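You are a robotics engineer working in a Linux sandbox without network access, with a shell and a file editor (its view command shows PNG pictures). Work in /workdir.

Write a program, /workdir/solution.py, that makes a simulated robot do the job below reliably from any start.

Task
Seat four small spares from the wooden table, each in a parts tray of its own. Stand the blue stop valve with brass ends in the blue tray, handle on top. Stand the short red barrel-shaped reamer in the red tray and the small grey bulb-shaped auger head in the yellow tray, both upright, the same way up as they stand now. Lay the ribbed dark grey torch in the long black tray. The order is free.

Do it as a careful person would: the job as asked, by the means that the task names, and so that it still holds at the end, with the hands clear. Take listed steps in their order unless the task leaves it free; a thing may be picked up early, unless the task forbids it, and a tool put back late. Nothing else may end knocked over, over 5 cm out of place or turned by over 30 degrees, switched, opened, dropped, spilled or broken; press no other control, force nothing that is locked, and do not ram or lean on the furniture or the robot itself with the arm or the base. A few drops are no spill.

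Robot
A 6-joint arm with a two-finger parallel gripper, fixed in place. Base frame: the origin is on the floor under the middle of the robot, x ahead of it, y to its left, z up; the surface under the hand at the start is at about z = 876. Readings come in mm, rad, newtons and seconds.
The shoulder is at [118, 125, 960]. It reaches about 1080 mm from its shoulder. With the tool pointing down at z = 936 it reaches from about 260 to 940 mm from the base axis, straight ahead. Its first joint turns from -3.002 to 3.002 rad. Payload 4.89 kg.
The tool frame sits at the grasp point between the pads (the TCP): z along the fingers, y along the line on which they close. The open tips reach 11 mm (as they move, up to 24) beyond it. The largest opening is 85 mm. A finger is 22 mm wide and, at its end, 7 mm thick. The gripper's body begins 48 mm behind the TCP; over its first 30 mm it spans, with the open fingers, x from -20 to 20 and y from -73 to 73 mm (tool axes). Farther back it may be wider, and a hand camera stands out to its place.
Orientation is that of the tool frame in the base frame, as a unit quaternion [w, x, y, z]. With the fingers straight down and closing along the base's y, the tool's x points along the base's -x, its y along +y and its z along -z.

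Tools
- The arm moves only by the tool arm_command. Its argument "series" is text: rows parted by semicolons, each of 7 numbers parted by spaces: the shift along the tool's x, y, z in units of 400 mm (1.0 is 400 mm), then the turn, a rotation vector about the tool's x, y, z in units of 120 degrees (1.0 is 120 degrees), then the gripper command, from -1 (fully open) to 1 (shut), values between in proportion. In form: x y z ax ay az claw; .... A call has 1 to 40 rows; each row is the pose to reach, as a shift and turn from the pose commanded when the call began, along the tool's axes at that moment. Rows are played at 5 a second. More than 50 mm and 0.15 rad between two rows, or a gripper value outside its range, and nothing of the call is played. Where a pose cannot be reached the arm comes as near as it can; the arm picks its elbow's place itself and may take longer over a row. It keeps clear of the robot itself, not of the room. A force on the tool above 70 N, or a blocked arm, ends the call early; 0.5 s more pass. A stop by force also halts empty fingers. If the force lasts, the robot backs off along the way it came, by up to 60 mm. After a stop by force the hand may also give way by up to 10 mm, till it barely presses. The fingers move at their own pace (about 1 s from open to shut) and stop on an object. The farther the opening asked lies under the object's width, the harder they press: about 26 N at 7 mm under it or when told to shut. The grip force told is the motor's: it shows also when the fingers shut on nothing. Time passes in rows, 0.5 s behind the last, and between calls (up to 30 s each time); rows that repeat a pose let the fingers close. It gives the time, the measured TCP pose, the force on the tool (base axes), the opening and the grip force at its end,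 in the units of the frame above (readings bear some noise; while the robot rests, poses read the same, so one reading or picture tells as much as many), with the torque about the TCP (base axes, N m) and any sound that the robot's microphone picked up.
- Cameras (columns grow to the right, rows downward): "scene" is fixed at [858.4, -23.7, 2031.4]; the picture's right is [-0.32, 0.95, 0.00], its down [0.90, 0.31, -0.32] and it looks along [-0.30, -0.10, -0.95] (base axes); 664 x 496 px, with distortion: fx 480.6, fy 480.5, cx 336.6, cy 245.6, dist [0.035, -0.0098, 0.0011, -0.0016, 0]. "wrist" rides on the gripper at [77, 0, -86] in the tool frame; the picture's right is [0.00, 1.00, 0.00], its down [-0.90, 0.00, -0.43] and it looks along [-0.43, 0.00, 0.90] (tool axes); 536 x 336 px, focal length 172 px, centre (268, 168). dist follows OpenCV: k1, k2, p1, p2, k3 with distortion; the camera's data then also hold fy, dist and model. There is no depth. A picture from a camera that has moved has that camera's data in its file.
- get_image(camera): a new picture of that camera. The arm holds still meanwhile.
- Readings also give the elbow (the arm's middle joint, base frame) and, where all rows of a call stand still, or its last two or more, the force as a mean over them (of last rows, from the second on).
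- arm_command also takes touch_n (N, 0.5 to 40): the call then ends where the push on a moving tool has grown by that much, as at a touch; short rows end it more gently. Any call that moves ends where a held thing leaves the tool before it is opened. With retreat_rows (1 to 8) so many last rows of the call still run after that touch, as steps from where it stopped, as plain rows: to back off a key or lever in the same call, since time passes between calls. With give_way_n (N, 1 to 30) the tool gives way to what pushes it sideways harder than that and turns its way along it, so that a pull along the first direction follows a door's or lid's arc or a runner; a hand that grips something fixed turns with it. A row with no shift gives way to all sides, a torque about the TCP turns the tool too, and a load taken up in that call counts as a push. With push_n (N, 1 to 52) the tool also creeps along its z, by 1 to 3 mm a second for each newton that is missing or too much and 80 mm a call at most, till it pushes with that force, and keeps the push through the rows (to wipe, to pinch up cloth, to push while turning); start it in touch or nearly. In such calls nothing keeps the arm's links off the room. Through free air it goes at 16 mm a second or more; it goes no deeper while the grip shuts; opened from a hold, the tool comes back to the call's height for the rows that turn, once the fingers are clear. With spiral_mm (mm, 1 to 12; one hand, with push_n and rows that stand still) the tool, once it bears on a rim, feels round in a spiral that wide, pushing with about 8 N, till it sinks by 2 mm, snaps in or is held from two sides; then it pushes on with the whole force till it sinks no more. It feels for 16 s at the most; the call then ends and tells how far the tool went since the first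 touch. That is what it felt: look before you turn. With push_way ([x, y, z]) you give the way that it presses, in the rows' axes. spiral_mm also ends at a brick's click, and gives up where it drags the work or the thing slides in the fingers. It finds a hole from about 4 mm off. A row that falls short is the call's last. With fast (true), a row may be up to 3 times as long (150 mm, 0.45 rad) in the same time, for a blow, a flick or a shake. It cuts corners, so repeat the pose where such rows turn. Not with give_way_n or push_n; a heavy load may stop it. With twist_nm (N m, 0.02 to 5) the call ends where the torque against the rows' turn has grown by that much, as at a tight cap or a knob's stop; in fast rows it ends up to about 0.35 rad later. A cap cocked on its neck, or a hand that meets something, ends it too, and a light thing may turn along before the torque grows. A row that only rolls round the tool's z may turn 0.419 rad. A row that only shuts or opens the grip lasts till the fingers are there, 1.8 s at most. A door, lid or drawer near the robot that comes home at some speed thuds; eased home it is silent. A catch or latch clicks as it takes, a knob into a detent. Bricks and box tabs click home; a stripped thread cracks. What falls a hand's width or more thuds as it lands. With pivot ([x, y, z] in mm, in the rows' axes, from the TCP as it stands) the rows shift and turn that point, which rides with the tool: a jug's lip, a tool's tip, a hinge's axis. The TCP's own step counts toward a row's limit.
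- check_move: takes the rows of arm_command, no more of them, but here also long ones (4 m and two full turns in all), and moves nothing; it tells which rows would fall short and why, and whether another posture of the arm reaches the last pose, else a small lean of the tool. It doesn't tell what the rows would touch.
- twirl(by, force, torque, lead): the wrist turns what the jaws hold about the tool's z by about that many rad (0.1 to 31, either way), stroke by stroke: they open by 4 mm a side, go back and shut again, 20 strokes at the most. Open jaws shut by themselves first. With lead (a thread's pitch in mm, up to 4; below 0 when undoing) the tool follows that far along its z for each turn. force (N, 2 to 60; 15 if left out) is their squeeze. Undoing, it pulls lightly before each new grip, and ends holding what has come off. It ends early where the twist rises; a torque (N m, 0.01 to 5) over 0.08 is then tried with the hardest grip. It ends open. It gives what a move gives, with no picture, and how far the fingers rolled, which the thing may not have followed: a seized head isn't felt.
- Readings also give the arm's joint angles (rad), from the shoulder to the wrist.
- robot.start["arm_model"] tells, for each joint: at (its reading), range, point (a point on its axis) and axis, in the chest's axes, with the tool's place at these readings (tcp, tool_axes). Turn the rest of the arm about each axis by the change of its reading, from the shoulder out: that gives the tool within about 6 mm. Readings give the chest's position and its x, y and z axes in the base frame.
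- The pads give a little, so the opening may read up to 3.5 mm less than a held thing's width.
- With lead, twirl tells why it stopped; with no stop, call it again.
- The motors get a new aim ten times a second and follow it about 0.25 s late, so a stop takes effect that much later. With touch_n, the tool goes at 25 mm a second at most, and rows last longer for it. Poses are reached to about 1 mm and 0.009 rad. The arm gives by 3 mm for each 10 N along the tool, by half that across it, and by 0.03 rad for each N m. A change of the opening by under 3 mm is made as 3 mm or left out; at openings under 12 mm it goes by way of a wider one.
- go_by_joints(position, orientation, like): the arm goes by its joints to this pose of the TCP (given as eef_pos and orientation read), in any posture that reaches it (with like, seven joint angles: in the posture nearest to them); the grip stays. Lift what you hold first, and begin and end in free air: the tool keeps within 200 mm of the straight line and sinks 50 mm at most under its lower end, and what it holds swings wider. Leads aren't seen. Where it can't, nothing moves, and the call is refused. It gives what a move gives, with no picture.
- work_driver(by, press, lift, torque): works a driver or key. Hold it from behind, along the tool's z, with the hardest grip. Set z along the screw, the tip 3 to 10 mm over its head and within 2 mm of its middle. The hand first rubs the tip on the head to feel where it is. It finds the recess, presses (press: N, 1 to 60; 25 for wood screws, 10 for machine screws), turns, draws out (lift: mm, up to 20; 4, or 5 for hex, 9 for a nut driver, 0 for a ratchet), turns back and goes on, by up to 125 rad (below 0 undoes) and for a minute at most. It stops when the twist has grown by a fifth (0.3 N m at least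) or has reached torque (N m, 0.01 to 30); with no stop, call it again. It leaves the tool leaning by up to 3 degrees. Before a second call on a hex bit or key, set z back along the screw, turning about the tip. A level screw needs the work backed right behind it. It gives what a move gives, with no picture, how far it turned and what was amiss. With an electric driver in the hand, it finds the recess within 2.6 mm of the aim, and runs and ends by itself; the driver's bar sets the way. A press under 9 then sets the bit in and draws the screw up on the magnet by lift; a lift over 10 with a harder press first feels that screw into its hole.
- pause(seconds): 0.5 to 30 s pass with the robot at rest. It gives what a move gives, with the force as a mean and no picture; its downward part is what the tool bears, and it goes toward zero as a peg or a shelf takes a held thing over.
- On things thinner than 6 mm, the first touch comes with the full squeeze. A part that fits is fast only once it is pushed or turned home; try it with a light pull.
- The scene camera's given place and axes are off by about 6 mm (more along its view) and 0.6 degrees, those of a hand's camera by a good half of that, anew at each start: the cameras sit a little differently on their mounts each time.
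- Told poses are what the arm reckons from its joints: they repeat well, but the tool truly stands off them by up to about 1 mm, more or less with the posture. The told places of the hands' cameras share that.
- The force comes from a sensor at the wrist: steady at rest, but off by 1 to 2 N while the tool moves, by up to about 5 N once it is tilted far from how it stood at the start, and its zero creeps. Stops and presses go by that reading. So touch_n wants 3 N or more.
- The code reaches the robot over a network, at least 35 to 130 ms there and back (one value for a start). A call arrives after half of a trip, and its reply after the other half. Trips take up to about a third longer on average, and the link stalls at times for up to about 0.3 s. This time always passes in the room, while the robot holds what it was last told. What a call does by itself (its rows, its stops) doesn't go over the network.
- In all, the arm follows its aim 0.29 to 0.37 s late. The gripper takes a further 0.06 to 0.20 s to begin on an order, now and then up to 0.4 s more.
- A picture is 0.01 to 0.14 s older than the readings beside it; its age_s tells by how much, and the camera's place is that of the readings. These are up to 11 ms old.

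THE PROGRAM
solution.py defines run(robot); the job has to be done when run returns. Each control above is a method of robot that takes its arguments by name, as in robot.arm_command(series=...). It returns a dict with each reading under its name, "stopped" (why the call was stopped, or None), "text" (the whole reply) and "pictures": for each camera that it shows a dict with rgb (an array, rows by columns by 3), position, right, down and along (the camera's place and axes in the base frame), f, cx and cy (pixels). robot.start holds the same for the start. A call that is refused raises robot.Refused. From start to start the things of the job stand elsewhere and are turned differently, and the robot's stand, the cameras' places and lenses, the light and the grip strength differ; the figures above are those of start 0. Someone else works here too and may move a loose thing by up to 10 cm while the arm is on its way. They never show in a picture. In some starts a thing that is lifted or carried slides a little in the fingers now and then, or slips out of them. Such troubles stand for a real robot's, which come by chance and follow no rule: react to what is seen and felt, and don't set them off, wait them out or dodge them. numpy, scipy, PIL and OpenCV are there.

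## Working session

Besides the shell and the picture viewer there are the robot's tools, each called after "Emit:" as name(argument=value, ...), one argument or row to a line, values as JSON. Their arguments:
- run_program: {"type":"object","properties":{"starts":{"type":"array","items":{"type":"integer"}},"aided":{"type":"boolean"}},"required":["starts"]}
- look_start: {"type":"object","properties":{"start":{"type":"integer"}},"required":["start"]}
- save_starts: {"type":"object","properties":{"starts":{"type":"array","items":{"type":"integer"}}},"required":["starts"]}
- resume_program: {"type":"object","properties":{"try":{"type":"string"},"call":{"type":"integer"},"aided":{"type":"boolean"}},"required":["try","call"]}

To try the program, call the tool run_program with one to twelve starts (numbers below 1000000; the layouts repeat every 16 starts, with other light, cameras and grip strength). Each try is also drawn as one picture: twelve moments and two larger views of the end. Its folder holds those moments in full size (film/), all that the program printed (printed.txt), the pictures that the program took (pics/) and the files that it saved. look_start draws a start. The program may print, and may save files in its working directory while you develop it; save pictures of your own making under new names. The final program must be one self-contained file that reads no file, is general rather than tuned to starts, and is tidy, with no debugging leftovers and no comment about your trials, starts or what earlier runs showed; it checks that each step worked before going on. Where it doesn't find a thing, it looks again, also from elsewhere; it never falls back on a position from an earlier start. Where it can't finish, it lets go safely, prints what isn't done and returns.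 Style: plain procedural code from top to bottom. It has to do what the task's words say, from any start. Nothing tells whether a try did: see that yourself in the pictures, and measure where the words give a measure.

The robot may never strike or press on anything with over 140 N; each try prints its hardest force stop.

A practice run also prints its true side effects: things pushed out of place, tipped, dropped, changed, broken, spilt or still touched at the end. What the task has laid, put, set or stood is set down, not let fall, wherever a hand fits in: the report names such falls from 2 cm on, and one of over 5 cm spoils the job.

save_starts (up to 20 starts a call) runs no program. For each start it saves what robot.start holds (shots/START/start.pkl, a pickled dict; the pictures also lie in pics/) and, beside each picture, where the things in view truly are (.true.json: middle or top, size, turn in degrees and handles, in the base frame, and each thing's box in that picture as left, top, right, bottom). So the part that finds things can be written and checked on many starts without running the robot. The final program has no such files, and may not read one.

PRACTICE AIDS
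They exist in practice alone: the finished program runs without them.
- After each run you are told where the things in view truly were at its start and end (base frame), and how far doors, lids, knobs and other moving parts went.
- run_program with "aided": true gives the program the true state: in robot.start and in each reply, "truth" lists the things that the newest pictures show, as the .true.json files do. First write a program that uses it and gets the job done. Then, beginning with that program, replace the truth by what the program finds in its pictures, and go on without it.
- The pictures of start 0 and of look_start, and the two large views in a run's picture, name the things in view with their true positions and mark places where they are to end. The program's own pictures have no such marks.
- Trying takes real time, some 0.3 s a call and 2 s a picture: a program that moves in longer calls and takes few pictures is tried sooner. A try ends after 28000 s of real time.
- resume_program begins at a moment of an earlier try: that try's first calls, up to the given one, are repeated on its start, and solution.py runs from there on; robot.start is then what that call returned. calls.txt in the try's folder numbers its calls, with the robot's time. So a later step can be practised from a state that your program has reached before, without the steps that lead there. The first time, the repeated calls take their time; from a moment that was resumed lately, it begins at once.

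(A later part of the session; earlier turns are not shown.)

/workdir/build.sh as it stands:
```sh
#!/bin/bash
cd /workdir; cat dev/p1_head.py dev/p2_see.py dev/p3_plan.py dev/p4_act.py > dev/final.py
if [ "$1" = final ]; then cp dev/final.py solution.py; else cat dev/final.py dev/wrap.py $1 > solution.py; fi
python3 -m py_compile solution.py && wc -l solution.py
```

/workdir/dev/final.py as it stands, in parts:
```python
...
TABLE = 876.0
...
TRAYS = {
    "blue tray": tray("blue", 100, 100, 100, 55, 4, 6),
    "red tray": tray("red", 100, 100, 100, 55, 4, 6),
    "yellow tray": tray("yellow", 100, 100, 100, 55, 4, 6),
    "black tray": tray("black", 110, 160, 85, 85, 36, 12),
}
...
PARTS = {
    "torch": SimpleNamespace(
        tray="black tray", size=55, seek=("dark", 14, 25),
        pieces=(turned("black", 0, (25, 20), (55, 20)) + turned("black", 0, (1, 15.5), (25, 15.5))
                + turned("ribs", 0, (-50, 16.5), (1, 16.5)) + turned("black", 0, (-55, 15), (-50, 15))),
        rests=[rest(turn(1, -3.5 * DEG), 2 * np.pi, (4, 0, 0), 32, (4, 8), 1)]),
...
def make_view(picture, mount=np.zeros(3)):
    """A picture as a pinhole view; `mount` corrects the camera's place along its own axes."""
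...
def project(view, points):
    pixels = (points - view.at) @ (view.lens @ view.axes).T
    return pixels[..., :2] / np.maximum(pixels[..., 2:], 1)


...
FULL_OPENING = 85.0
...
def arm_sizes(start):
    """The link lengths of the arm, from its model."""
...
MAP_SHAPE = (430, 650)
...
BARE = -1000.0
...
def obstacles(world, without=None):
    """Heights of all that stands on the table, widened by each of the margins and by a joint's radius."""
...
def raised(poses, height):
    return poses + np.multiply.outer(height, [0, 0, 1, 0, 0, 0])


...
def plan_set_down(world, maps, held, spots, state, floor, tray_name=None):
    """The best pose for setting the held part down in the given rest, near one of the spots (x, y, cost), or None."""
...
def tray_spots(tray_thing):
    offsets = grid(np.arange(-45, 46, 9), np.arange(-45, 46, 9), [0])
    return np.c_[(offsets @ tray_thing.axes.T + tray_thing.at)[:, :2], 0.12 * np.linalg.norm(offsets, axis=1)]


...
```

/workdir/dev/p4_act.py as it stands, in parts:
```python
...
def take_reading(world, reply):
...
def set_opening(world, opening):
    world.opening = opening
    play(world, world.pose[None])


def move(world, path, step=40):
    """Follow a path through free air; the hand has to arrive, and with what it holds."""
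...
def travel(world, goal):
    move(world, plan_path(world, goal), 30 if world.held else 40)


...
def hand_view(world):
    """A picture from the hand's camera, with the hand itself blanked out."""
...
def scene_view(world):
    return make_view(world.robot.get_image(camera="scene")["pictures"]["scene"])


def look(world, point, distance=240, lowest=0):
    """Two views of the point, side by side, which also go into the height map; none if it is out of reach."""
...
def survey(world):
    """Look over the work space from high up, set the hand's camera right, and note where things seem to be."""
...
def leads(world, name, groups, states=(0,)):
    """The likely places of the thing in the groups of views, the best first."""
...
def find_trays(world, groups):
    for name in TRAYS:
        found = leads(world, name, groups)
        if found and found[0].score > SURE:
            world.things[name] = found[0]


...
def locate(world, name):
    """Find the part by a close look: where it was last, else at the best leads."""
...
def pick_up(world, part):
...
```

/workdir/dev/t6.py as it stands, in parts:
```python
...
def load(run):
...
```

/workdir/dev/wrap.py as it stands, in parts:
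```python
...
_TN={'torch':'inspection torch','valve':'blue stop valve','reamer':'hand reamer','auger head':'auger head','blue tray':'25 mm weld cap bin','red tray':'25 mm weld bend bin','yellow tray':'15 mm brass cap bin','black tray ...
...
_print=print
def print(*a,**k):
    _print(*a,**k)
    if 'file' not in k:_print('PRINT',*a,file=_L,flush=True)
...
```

```bash
cd /workdir && cat > dev/held.py <<'E'
import sys,pickle,numpy as np
np.set_printoptions(precision=1,suppress=True,linewidth=200)
TN={'torch':'inspection torch','valve':'blue stop valve','reamer':'hand reamer','auger head':'auger head'}
for r in sys.argv[1:]:
    D=pickle.load(open(r+'/data.pkl','rb'))['D'];print('==',r);last={}
    for d in D:
        T={t['name']:t for t in d['truth'] or [] if 'centre' in t}
        if d['held']:
            t=T.get(TN[d['held']['name']])
            if t: print(d['n'],d['who'][10:28],d['held']['name'],'rel',(np.array(t['centre'])-d['pose'][:3])@d['axes'],'yaw',round(t['yaw']-np.degrees(d['pose'][3])),'tilt',t['tilt'],'z',d['pose'][2])
        else:
            for a,b in TN.items():
                if b in T:
                    c=np.array(T[b]['centre'])
                    if a in last and np.linalg.norm(c-last[a])>3: print(d['n'],'   moved',a,last[a],'->',c,'yaw',T[b]['yaw'],'tilt',T[b]['tilt'])
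                    last[a]=c
E
python3 dev/held.py runs/006_start0 runs/007_start{1,3,4,5}
```

```text
== runs/006_start0
37    moved torch [ 713. -588.  895.] -> [ 707. -582.  895.] yaw -131.0 tilt 18
50    moved torch [ 707. -582.  895.] -> [ 706. -577.  895.] yaw -135.0 tilt 19
63 pick_up<seat torch rel [-0.7 -0.6 18.6] yaw -181 tilt 19 z 957.7
65    moved torch [ 706. -577.  895.] -> [ 665. -519.  895.] yaw -144.0 tilt 125
77 pick_up<seat valve rel [-1.2  0.3 33. ] yaw -180 tilt 0 z 1006.7
79    moved valve [ 915. -100.  908.] -> [ 562. -125.  908.] yaw -91.0 tilt 1
103 pick_up<seat valve rel [-2.9 -1.3 43.1] yaw -179 tilt 16 z 1012.6
105 deliver<seat valve rel [-4.3  0.2 47.8] yaw -179 tilt 0 z 1076.3
107 deliver<seat valve rel [-4.1 -0.5 48.5] yaw -179 tilt 0 z 1075.9
110 set_down<deliver<s valve rel [-4.7 -0.2 48.1] yaw -178 tilt 0 z 959.7
114    moved valve [ 562. -125.  908.] -> [ 414. -133.  912.] yaw -94.0 tilt 0
123 pick_up<seat reamer rel [-0.   0.1  3.1] yaw -125 tilt 0 z 961.1
125    moved reamer [894.   3. 901.] -> [408. 115. 905.] yaw 10.0 tilt 0
153 pick_up<seat auger head rel [ 6.7 -0.6  0.6] yaw 103 tilt 0 z 982.6
155 deliver<seat auger head rel [7.6 0.1 0.7] yaw 103 tilt 0 z 1032.2
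158 set_down<deliver<s auger head rel [ 7.1 -0.1  0.8] yaw 100 tilt 0 z 910.6
162    moved auger head [ 641. -216.  910.] -> [ 646. -385.  914.] yaw 156.0 tilt 0
== runs/007_start1
37    moved torch [ 713. -588.  895.] -> [ 708. -583.  895.] yaw -130.0 tilt 18
49 pick_up<seat torch rel [-2.8 -0.3  8.5] yaw -180 tilt 18 z 956.5
51 deliver<seat torch rel [-3.1 -0.1  9.6] yaw -180 tilt 14 z 1013.6
53 deliver<seat torch rel [-3.   0.3  8.8] yaw -180 tilt 14 z 1013.8
56 set_down<deliver<s torch rel [-2.7 -0.   9.5] yaw -180 tilt 15 z 940.5
60    moved torch [ 708. -582.  895.] -> [ 434. -439.  931.] yaw -131.0 tilt 18
97    moved valve [893.  -7. 908.] -> [916.   3. 908.] yaw 167.0 tilt 0
109 pick_up<seat valve rel [ 2.9  0.3 37. ] yaw 180 tilt 1 z 1006.1
111 deliver<seat valve rel [ 2.8  0.2 36.7] yaw 179 tilt 1 z 1067.8
113 deliver<seat valve rel [ 2.6 -0.2 37. ] yaw 180 tilt 0 z 1066.1
116 set_down<deliver<s valve rel [ 2.7 -0.2 36.3] yaw 180 tilt 0 z 948.4
120    moved valve [916.   3. 908.] -> [ 425. -124.  912.] yaw 170.0 tilt 0
134 pick_up<seat reamer rel [-3.5 -0.4  3.9] yaw 91 tilt 0 z 962.2
136 deliver<seat reamer rel [-6.2 -0.4  1.3] yaw 90 tilt 4 z 1030.8
138 deliver<seat reamer rel [-5.9  0.   1.1] yaw 90 tilt 5 z 1029.6
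140    moved reamer [910. 215. 901.] -> [424.  96. 905.] yaw -54.0 tilt 0
== runs/007_start3
37 pick_up<seat torch rel [-1.6 -0.8 11.6] yaw -180 tilt 4 z 959.4
39 deliver<seat torch rel [-2.  -0.4 11.8] yaw -180 tilt 5 z 1016.8
41 deliver<seat torch rel [-1.7 -0.5 12.6] yaw -180 tilt 5 z 1016.6
44 set_down<deliver<s torch rel [-2.5 -0.3 12.3] yaw -180 tilt 5 z 943.3
48    moved torch [ 713. -588.  895.] -> [ 432. -443.  931.] yaw -132.0 tilt 4
== runs/007_start4
37 pick_up<seat torch rel [-0.7 -0.  11.5] yaw -1 tilt 4 z 959.4
39    moved torch [ 713. -588.  895.] -> [ 596. -526.  895.] yaw -124.0 tilt 90
55 pick_up<seat torch rel [-6.9 -0.1 26.4] yaw -180 tilt 90 z 961.1
57 deliver<seat torch rel [-6.9 -0.4 26.2] yaw -180 tilt 84 z 1021.0
59 deliver<seat torch rel [-6.6 -0.3 26.2] yaw -180 tilt 83 z 1021.9
62 set_down<deliver<s torch rel [-7.2 -0.8 26.4] yaw -180 tilt 84 z 962.2
66    moved torch [ 596. -526.  895.] -> [ 439. -441.  931.] yaw -119.0 tilt 90
110 pick_up<seat valve rel [-2.   0.4 31.1] yaw -180 tilt 1 z 1005.1
112 deliver<seat valve rel [-2.2  0.  31.5] yaw -179 tilt 0 z 1063.5
115 set_down<deliver<s valve rel [-1.9 -0.4 30.7] yaw -179 tilt 0 z 942.7
119    moved valve [892.  65. 908.] -> [ 419. -131.  912.] yaw -155.0 tilt 0
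133 pick_up<seat reamer rel [-1.9 -0.   3.4] yaw -237 tilt 0 z 961.4
135 deliver<seat reamer rel [-2.7  0.   1.1] yaw 120 tilt 0 z 1029.1
137    moved reamer [879. 176. 901.] -> [430. 131. 905.] yaw 172.0 tilt 0
181 pick_up<seat auger head rel [ 0.3 -0.  -3. ] yaw 6 tilt 0 z 983.0
183    moved auger head [580. -41. 910.] -> [ 599. -160.  910.] yaw -15.0 tilt 0
199 pick_up<seat auger head rel [-0.4  0.1 -4.9] yaw -150 tilt 0 z 982.2
201 deliver<seat auger head rel [-0.2 -0.  -5.4] yaw -150 tilt 0 z 1029.6
203 deliver<seat auger head rel [-0.4 -0.  -4.9] yaw -150 tilt 0 z 1030.2
206 set_down<deliver<s auger head rel [ 1.6 -0.3 19.5] yaw -156 tilt 0 z 933.3
210    moved auger head [ 599. -160.  910.] -> [ 673. -369.  914.] yaw -110.0 tilt 0
== runs/007_start5
37 pick_up<seat torch rel [-2.1 -0.6  8.9] yaw 0 tilt 4 z 955.9
39 deliver<seat torch rel [-2.7 -0.3  8.9] yaw 0 tilt 4 z 1014.9
42 set_down<deliver<s torch rel [-1.9 -0.5  9.4] yaw 0 tilt 4 z 940.4
46    moved torch [ 713. -538.  895.] -> [ 423. -403.  931.] yaw -130.0 tilt 4
92    moved valve [908. -19. 908.] -> [874.  30. 908.] yaw -69.0 tilt 0
94    moved valve [874.  30. 908.] -> [870.  36. 908.] yaw -68.0 tilt 0
107 pick_up<seat valve rel [ 0.1  0.  32.6] yaw 2 tilt 0 z 1004.6
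109 deliver<seat valve rel [-0.5 -0.  31.5] yaw 2 tilt 0 z 1064.5
111 deliver<seat valve rel [-0.1  0.  32.3] yaw 2 tilt 0 z 1065.3
113 deliver<seat valve rel [ 0.2  0.1 31.8] yaw 2 tilt 0 z 1064.8
116 set_down<deliver<s valve rel [-0.2  0.  31.7] yaw 2 tilt 0 z 943.7
120    moved valve [870.  36. 908.] -> [417. -79. 912.] yaw -74.0 tilt 0
133 pick_up<seat reamer rel [-0.4  0.3  3.7] yaw 223 tilt 0 z 960.7
135 deliver<seat reamer rel [-1.6 -0.2  3.5] yaw 223 tilt 1 z 1028.5
138 set_down<deliver<s reamer rel [-0.7  0.4  3.9] yaw 223 tilt 0 z 908.9
142    moved reamer [885. 159. 901.] -> [424. 146. 905.] yaw 89.0 tilt 0
191 pick_up<seat auger head rel [-0.8 -0.5 -5.9] yaw 102 tilt 0 z 981.1
193 deliver<seat auger head rel [-0.9 -0.4 -5.7] yaw 102 tilt 1 z 1030.3
196 set_down<deliver<s auger head rel [-0.6 -0.3 -5.8] yaw 102 tilt 0 z 908.2
200    moved auger head [671.  17. 910.] -> [ 672. -328.  914.] yaw 52.0 tilt 0
```

```bash
cd /workdir && cat > dev/lib.py <<'E'
import sys,pickle,numpy as np,cv2
from types import SimpleNamespace as NS
np.set_printoptions(precision=1,suppress=True,linewidth=200)
G={}
exec(compile(open('/workdir/dev/final.py').read(),'final','exec'),G)
globals().update({k:v for k,v in G.items() if not k.startswith('__')})
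TN={'torch':'inspection torch','valve':'blue stop valve','reamer':'hand reamer','auger head':'auger head','blue tray':'25 mm weld cap bin','red tray':'25 mm weld bend bin','yellow tray':'15 mm brass cap bin','black tray':'black accessory tray'}
def load(r):
    P=pickle.load(open('/workdir/runs/'+r+'/data.pkl','rb'))
    return {d['n']:d for d in P['D']},P
def rgb(d): return cv2.imdecode(d['pic']['rgb'],1)
def truth(d,name,key='centre'):
    for t in d['truth'] or []:
        if t['name']==TN[name] and key in t: return t
def crop(d,pt,half=60,z=4):
    v=make_view(dict(d['pic'],rgb=rgb(d)),d['mount'] if d['cam']=='wrist' else np.zeros(3))
    u=project(v,np.array(pt,float))
    im=cv2.getRectSubPix(v.rgb,(2*half,2*half),tuple(float(x) for x in u))
    return cv2.resize(im,None,fx=z,fy=z,interpolation=cv2.INTER_CUBIC)
def sheet(ims,cols,fn):
    ims=list(ims)
    while len(ims)%cols: ims.append(0*ims[0])
    cv2.imwrite(fn,np.vstack([np.hstack(ims[i:i+cols]) for i in range(0,len(ims),cols)])[...,::-1])
E
cat > dev/t7.py <<'E'
from lib import *
ims=[]
for r,items in {'007_start1':[(60,'torch'),(120,'valve')],'007_start3':[(48,'torch')],'007_start4':[(66,'torch'),(140,'reamer'),(210,'auger head')],'007_start5':[(46,'torch'),(142,'reamer'),(200,'auger head')],'006_start0':[(128,'reamer'),(162,'auger head'),(114,'valve')]}.items():
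    D,_=load(r)
    for n,name in items:
        while n not in D or not truth(D[n],name): n+=1
        ims.append(crop(D[n],truth(D[n],name)['centre'],64,3))
sheet(ims,4,'/workdir/dev/o.png')
E
python3 dev/t7.py; grep -n -A14 -E '^7[89] ' runs/007_start3/log.txt | cut -c1-170 | head -40
```

```text
118:78 arm set_opening<pick_up<seat t158.1 [206.3, -214.5, 904.9] w 0.0 g 31.4 F [0.0, 0.3, -0.1] q 2.548 0.094  mean force: [0.01, 0.41, -0.01]
119:79 arm set_opening<pick_up<seat t160.0 [206.3, -214.5, 904.9] w 51.9 g 0.0 F [0.0, 0.4, -0.1] q 2.548 0.094  mean force: [-0.01, 0.42, -0.02]
120-80 arm move<pick_up<seat t161.5 [206.1, -214.9, 957.2] w 51.9 g 0.0 F [0.5, 0.1, -0.7] q 2.431 0.093 
121-PRINT torch: the fingers did not close on it
122-81 arm move<travel<look<inspect t163.6 [195.0, -270.9, 1037.7] w 84.8 g 0.2 F [0.6, 0.1, -0.7] q 2.129 0.0 
123-82 IMG wrist hand_view<look<inspect<locate
124-83 arm move<look<inspect<locate t165.2 [237.1, -269.7, 1038.0] w 84.8 g 0.1 F [-0.1, 0.0, -0.3] q 2.1 0.12 
125-84 IMG wrist hand_view<look<inspect<locate
126-  > search [torch s0 0.53 at [169.4 -94.7 895.5] yaw 184 err [-262.6  348.3] | torch s0 0.49 at [ 68.3 -94.2 895.5] yaw -8 err [-363.7  348.8] | torch s0 0.30 at [ 36
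127-  > inspect torch torch s0 0.53 at [169.4 -94.7 895.5] yaw 184 err [-262.6  348.3]
128-85 arm move<travel<look<inspect t169.4 [212.3, -166.0, 1028.6] w 84.8 g 0.0 F [1.0, -0.2, -0.7] q 2.208 -0.119 
129-86 IMG wrist hand_view<look<inspect<locate
130-87 arm move<look<inspect<locate t171.1 [170.1, -177.9, 1027.4] w 84.8 g 0.2 F [1.2, 0.5, -0.7] q 2.227 -0.278 
131-88 IMG wrist hand_view<look<inspect<locate
132-  > search [torch s0 0.46 at [274.4  66.8 895.5] yaw 203 err [-157.6  509.8] | torch s0 0.42 at [ 11.8 -37.9 895.5] yaw 45 err [-420.2  405.1] | torch s0 0.35 at [  1
133-  > inspect torch torch s0 0.46 at [274.4  66.8 895.5] yaw 203 err [-157.6  509.8]
```

View /workdir/dev/o.png

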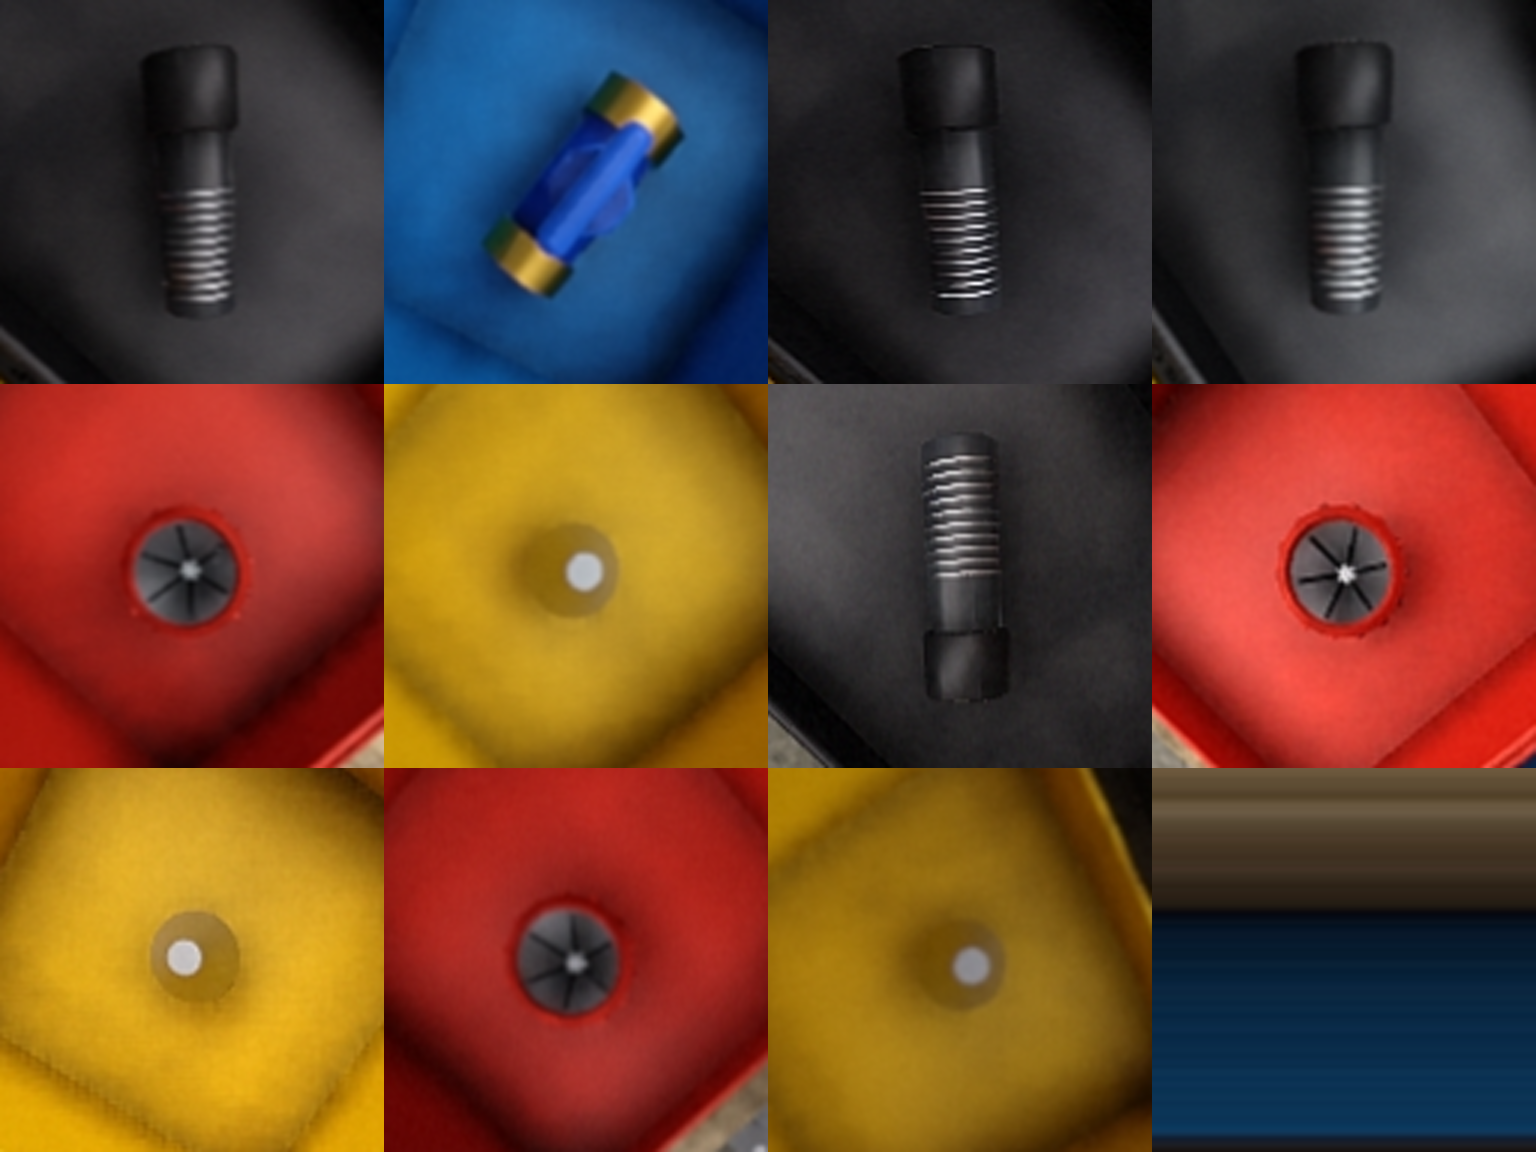

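```bash
cd /workdir && grep -E '^(89|9[0-9]|10[0-2]) arm' runs/007_start3/log.txt | cut -c1-220; grep -E 'torch s0|tray s0' runs/007_start3/log.txt | sed -n '9,16p' | cut -c1-200; python3 - <<'E'
import pickle
P=pickle.load(open('/workdir/runs/007_start3/data.pkl','rb'))
print(P['start']['arm_model']['range'], P['start']['joint angles'])
E
tail -1 runs/007_start*/log.txt
```

```text
89 arm move<travel<pick_up<seat t179.2 [271.0, 73.2, 965.6] w 51.9 g 0.0 F [0.0, -0.5, -0.2] q 2.456 -0.255 
91 arm move<travel<look<inspect t182.0 [317.7, 114.9, 1038.0] w 84.8 g 0.1 F [0.6, -0.6, -0.2] q 2.164 -0.49 
93 arm move<look<inspect<locate t183.6 [338.4, 76.8, 1038.2] w 84.8 g 0.1 F [0.2, -0.1, 0.0] q 2.157 -0.613 
95 arm move<travel<look<inspect t188.8 [231.3, 120.7, 1028.4] w 84.8 g 0.0 F [0.9, -1.0, -0.1] q 2.229 -0.436 
97 arm move<look<inspect<locate t190.4 [208.5, 157.6, 1028.1] w 84.8 g 0.0 F [0.7, -1.0, -0.5] q 2.215 -0.284 
99 arm move<travel<pick_up<seat t194.4 [180.6, 224.8, 993.6] w 51.9 g 0.0 F [0.3, -0.4, 0.1] q 2.32 0.077  out of reach, approached as far as the arm can: row 4 (row 4
100 arm move<travel<look<inspect t195.8 [180.7, 224.9, 1001.7] w 84.8 g 0.1 F [0.6, -0.2, -0.4] q 2.3 0.075  out of reach, approached as far as the arm can: row 2 (row 2
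101 arm move<travel<look<inspect t196.9 [180.7, 224.9, 1001.6] w 84.8 g 0.0 F [0.7, -0.1, -0.1] q 2.3 0.075  out of reach, approached as far as the arm can: row 1 (row 1
102 arm move<travel<look<inspect t198.1 [180.7, 224.9, 1001.6] w 84.8 g 0.0 F [0.5, 0.2, -0.3] q 2.3 0.075  out of reach, approached as far as the arm can: row 1 (row 1
  > refine black tray s0 0.63 at [ 433.4 -441.3  876. ] yaw -2 err [3.4 8.7]
  > refine black tray s0 0.61 at [ 433.4 -443.   876. ] yaw -6 err [3.4 7. ]
  > refine black tray s0 0.78 at [ 437.5 -450.5  876. ] yaw -0 err [ 7.5 -0.5]
  > search [torch s0 0.48 at [ 295.9 -497.5  895.5] yaw 319 err [-136.1  -54.5] | torch s0 0.42 at [ 325.3 -285.2  931.5] yaw 288 err [-106.7  157.8] | torch s0 0.38 at [ 516.6 -328.   895.5] yaw 0 er
  > inspect torch torch s0 0.48 at [ 295.9 -497.5  895.5] yaw 319 err [-136.1  -54.5]
  > refine black tray s0 0.60 at [ 442.5 -444.7  876. ] yaw -0 err [12.5  5.3]
  > search [torch s0 0.44 at [ 268.4 -381.7  895.5] yaw 263 err [-163.6   61.3] | torch s0 0.36 at [ 271.6 -615.5  895.5] yaw 91 err [-160.4 -172.5] | torch s0 0.35 at [ 355.9 -396.9  895.5] yaw 281 e
  > refine black tray s0 0.77 at [ 436.7 -442.2  876. ] yaw -2 err [6.7 7.8]
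[[-2.96706, 2.96706], [-1.65806, 1.95477], [0.0, 0.0], [0.03491, 2.86234], [-1.15192, 4.76475], [-2.96706, 2.96706], [-3.05433, 3.05433]] [-0.485, 0.056, 0.0, 1.381, 1.435, 1.571, -0.485]tail: option used in invalid context -- 1
```

View /workdir/runs/007_start4/film.png

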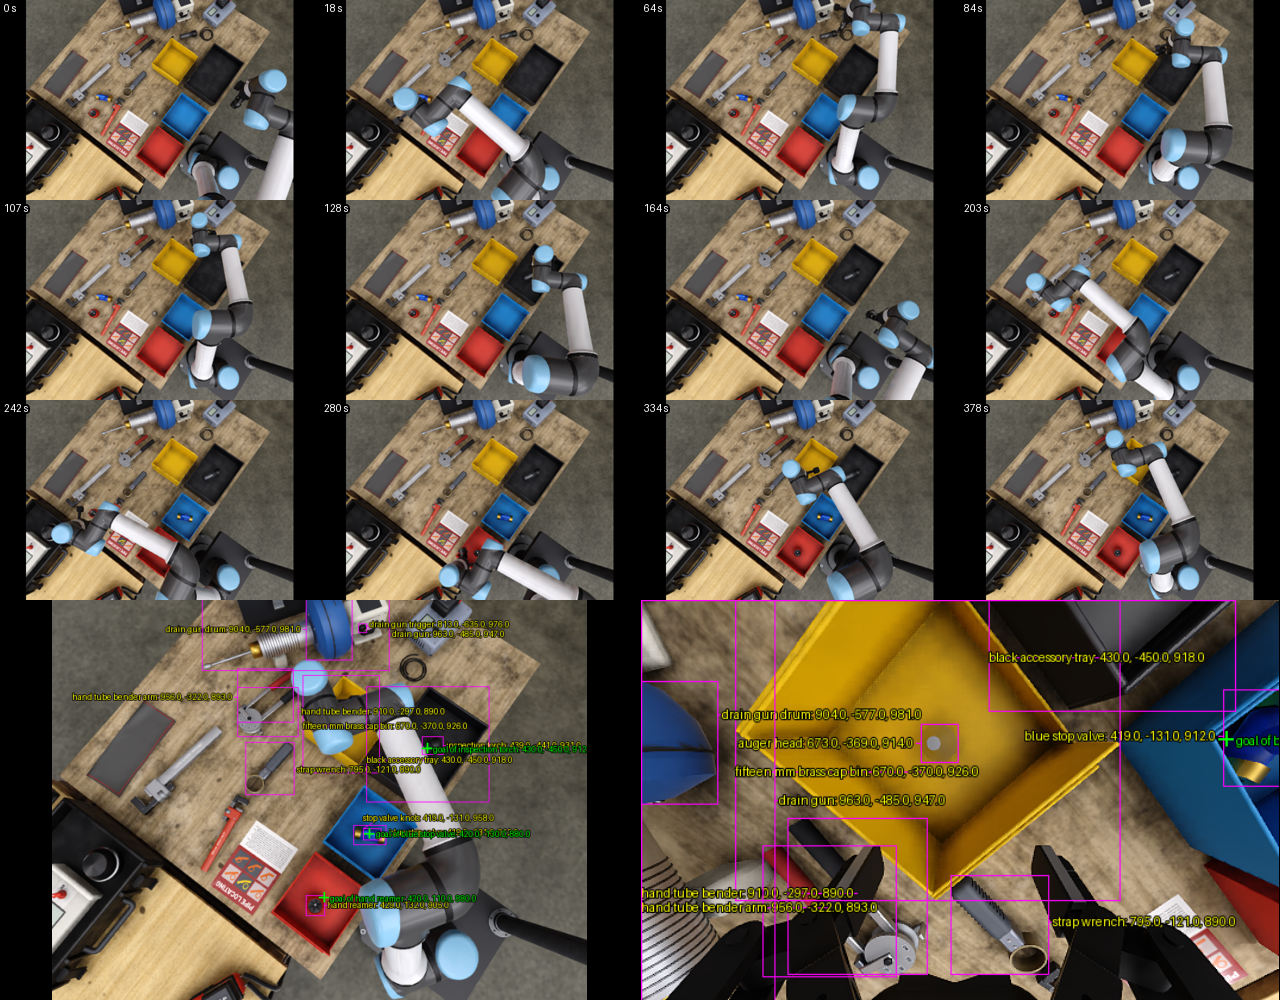

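```bash
cd /workdir && cat > dev/x_drop.py <<'E'

def _run(robot):
    world = SimpleNamespace(robot=robot, arm=arm_sizes(robot.start), mount=np.zeros(3), opening=FULL_OPENING, held=None,
                            heights=np.full(MAP_SHAPE, BARE, np.float32), things={}, leads={}, lost=None)
    take_reading(world, robot.start)
    rng=np.random.default_rng(int(abs(robot.start['eef_pos'][0]*10)))
    groups = survey(world) + [[scene_view(world)]]
    find_trays(world, groups)
    def true(n): return np.array(_T[_TN[n]]['centre'])
    for name in PARTS:
        world.leads[name] = leads(world, name, groups)
        world.things[name] = world.leads[name][0]
    for name in ('auger head','valve','reamer','torch'):
        for k in range(4):
            try:
                world.leads[name]=[SimpleNamespace(at=true(name))]
                part=locate(world,name);src=part.at.copy()
                pick_up(world,part)
                box=world.things[PARTS[name].tray]
                plan = plan_set_down(world, obstacles(world), world.held, tray_spots(box), 0, TABLE + TRAYS[box.name].floor, box.name)
                c=np.array(_T[_TN[box.name]].get('top',_T[_TN[box.name]].get('centre')))
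                d=(src-c)[:2];half=np.array([104,154]) if name=='torch' else np.array([97,97])
                p=c[:2]+d/np.max(abs(d)/half)+d/np.linalg.norm(d)*rng.uniform(-1,1)*{'auger head':14,'valve':25,'reamer':24,'torch':35}[name]
                g=raised(plan.pose,plan.lift);g[:2]=p
                travel(world,g)
                w=world.held.width;world.held=None
                set_opening(world,w+14)
                move(world,[world.pose,raised(world.pose,20)])
                hand_view(world);scene_view(world)
                t=_T[_TN[name]];_print(name,'from',(p-c[:2]).round(),'->',(true(name)-c*[1,1,0]).round(),'tilt',t['tilt'])
                look(world,np.r_[p,896]);look(world,true(name))
                break
            except Setback as e:
                world.lost=None;hand_view(world);scene_view(world)
                _print(name,e,true(name),_T[_TN[name]]['tilt'])
                try: move(world,[world.pose,raised(world.pose,20)])
                except Setback: pass
E
./build.sh dev/x_drop.py; python3 -c "
import pickle
P=pickle.load(open('/workdir/runs/007_start3/data.pkl','rb'));print([t for t in P['D'][20]['truth']][:3])"
```

```text
1044 solution.py
[{'name': 'blue stop valve', 'centre': [882.0, 23.0, 908.0], 'size': [90.0, 43.0, 63.0], 'yaw': 68.0, 'tilt': 0, 'foot_top_z': [876.0, 939.0]}, {'name': '25 mm weld cap bin', 'top': [420.0, -130.0, 880.0], 'size': [188.0, 188.0], 'yaw': -90.0}, {'name': 'hand reamer', 'centre': [922.0, 146.0, 901.0], 'size': [51.0, 51.0, 50.0], 'yaw': 1.0, 'tilt': 0, 'foot_top_z': [876.0, 926.0]}]
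```

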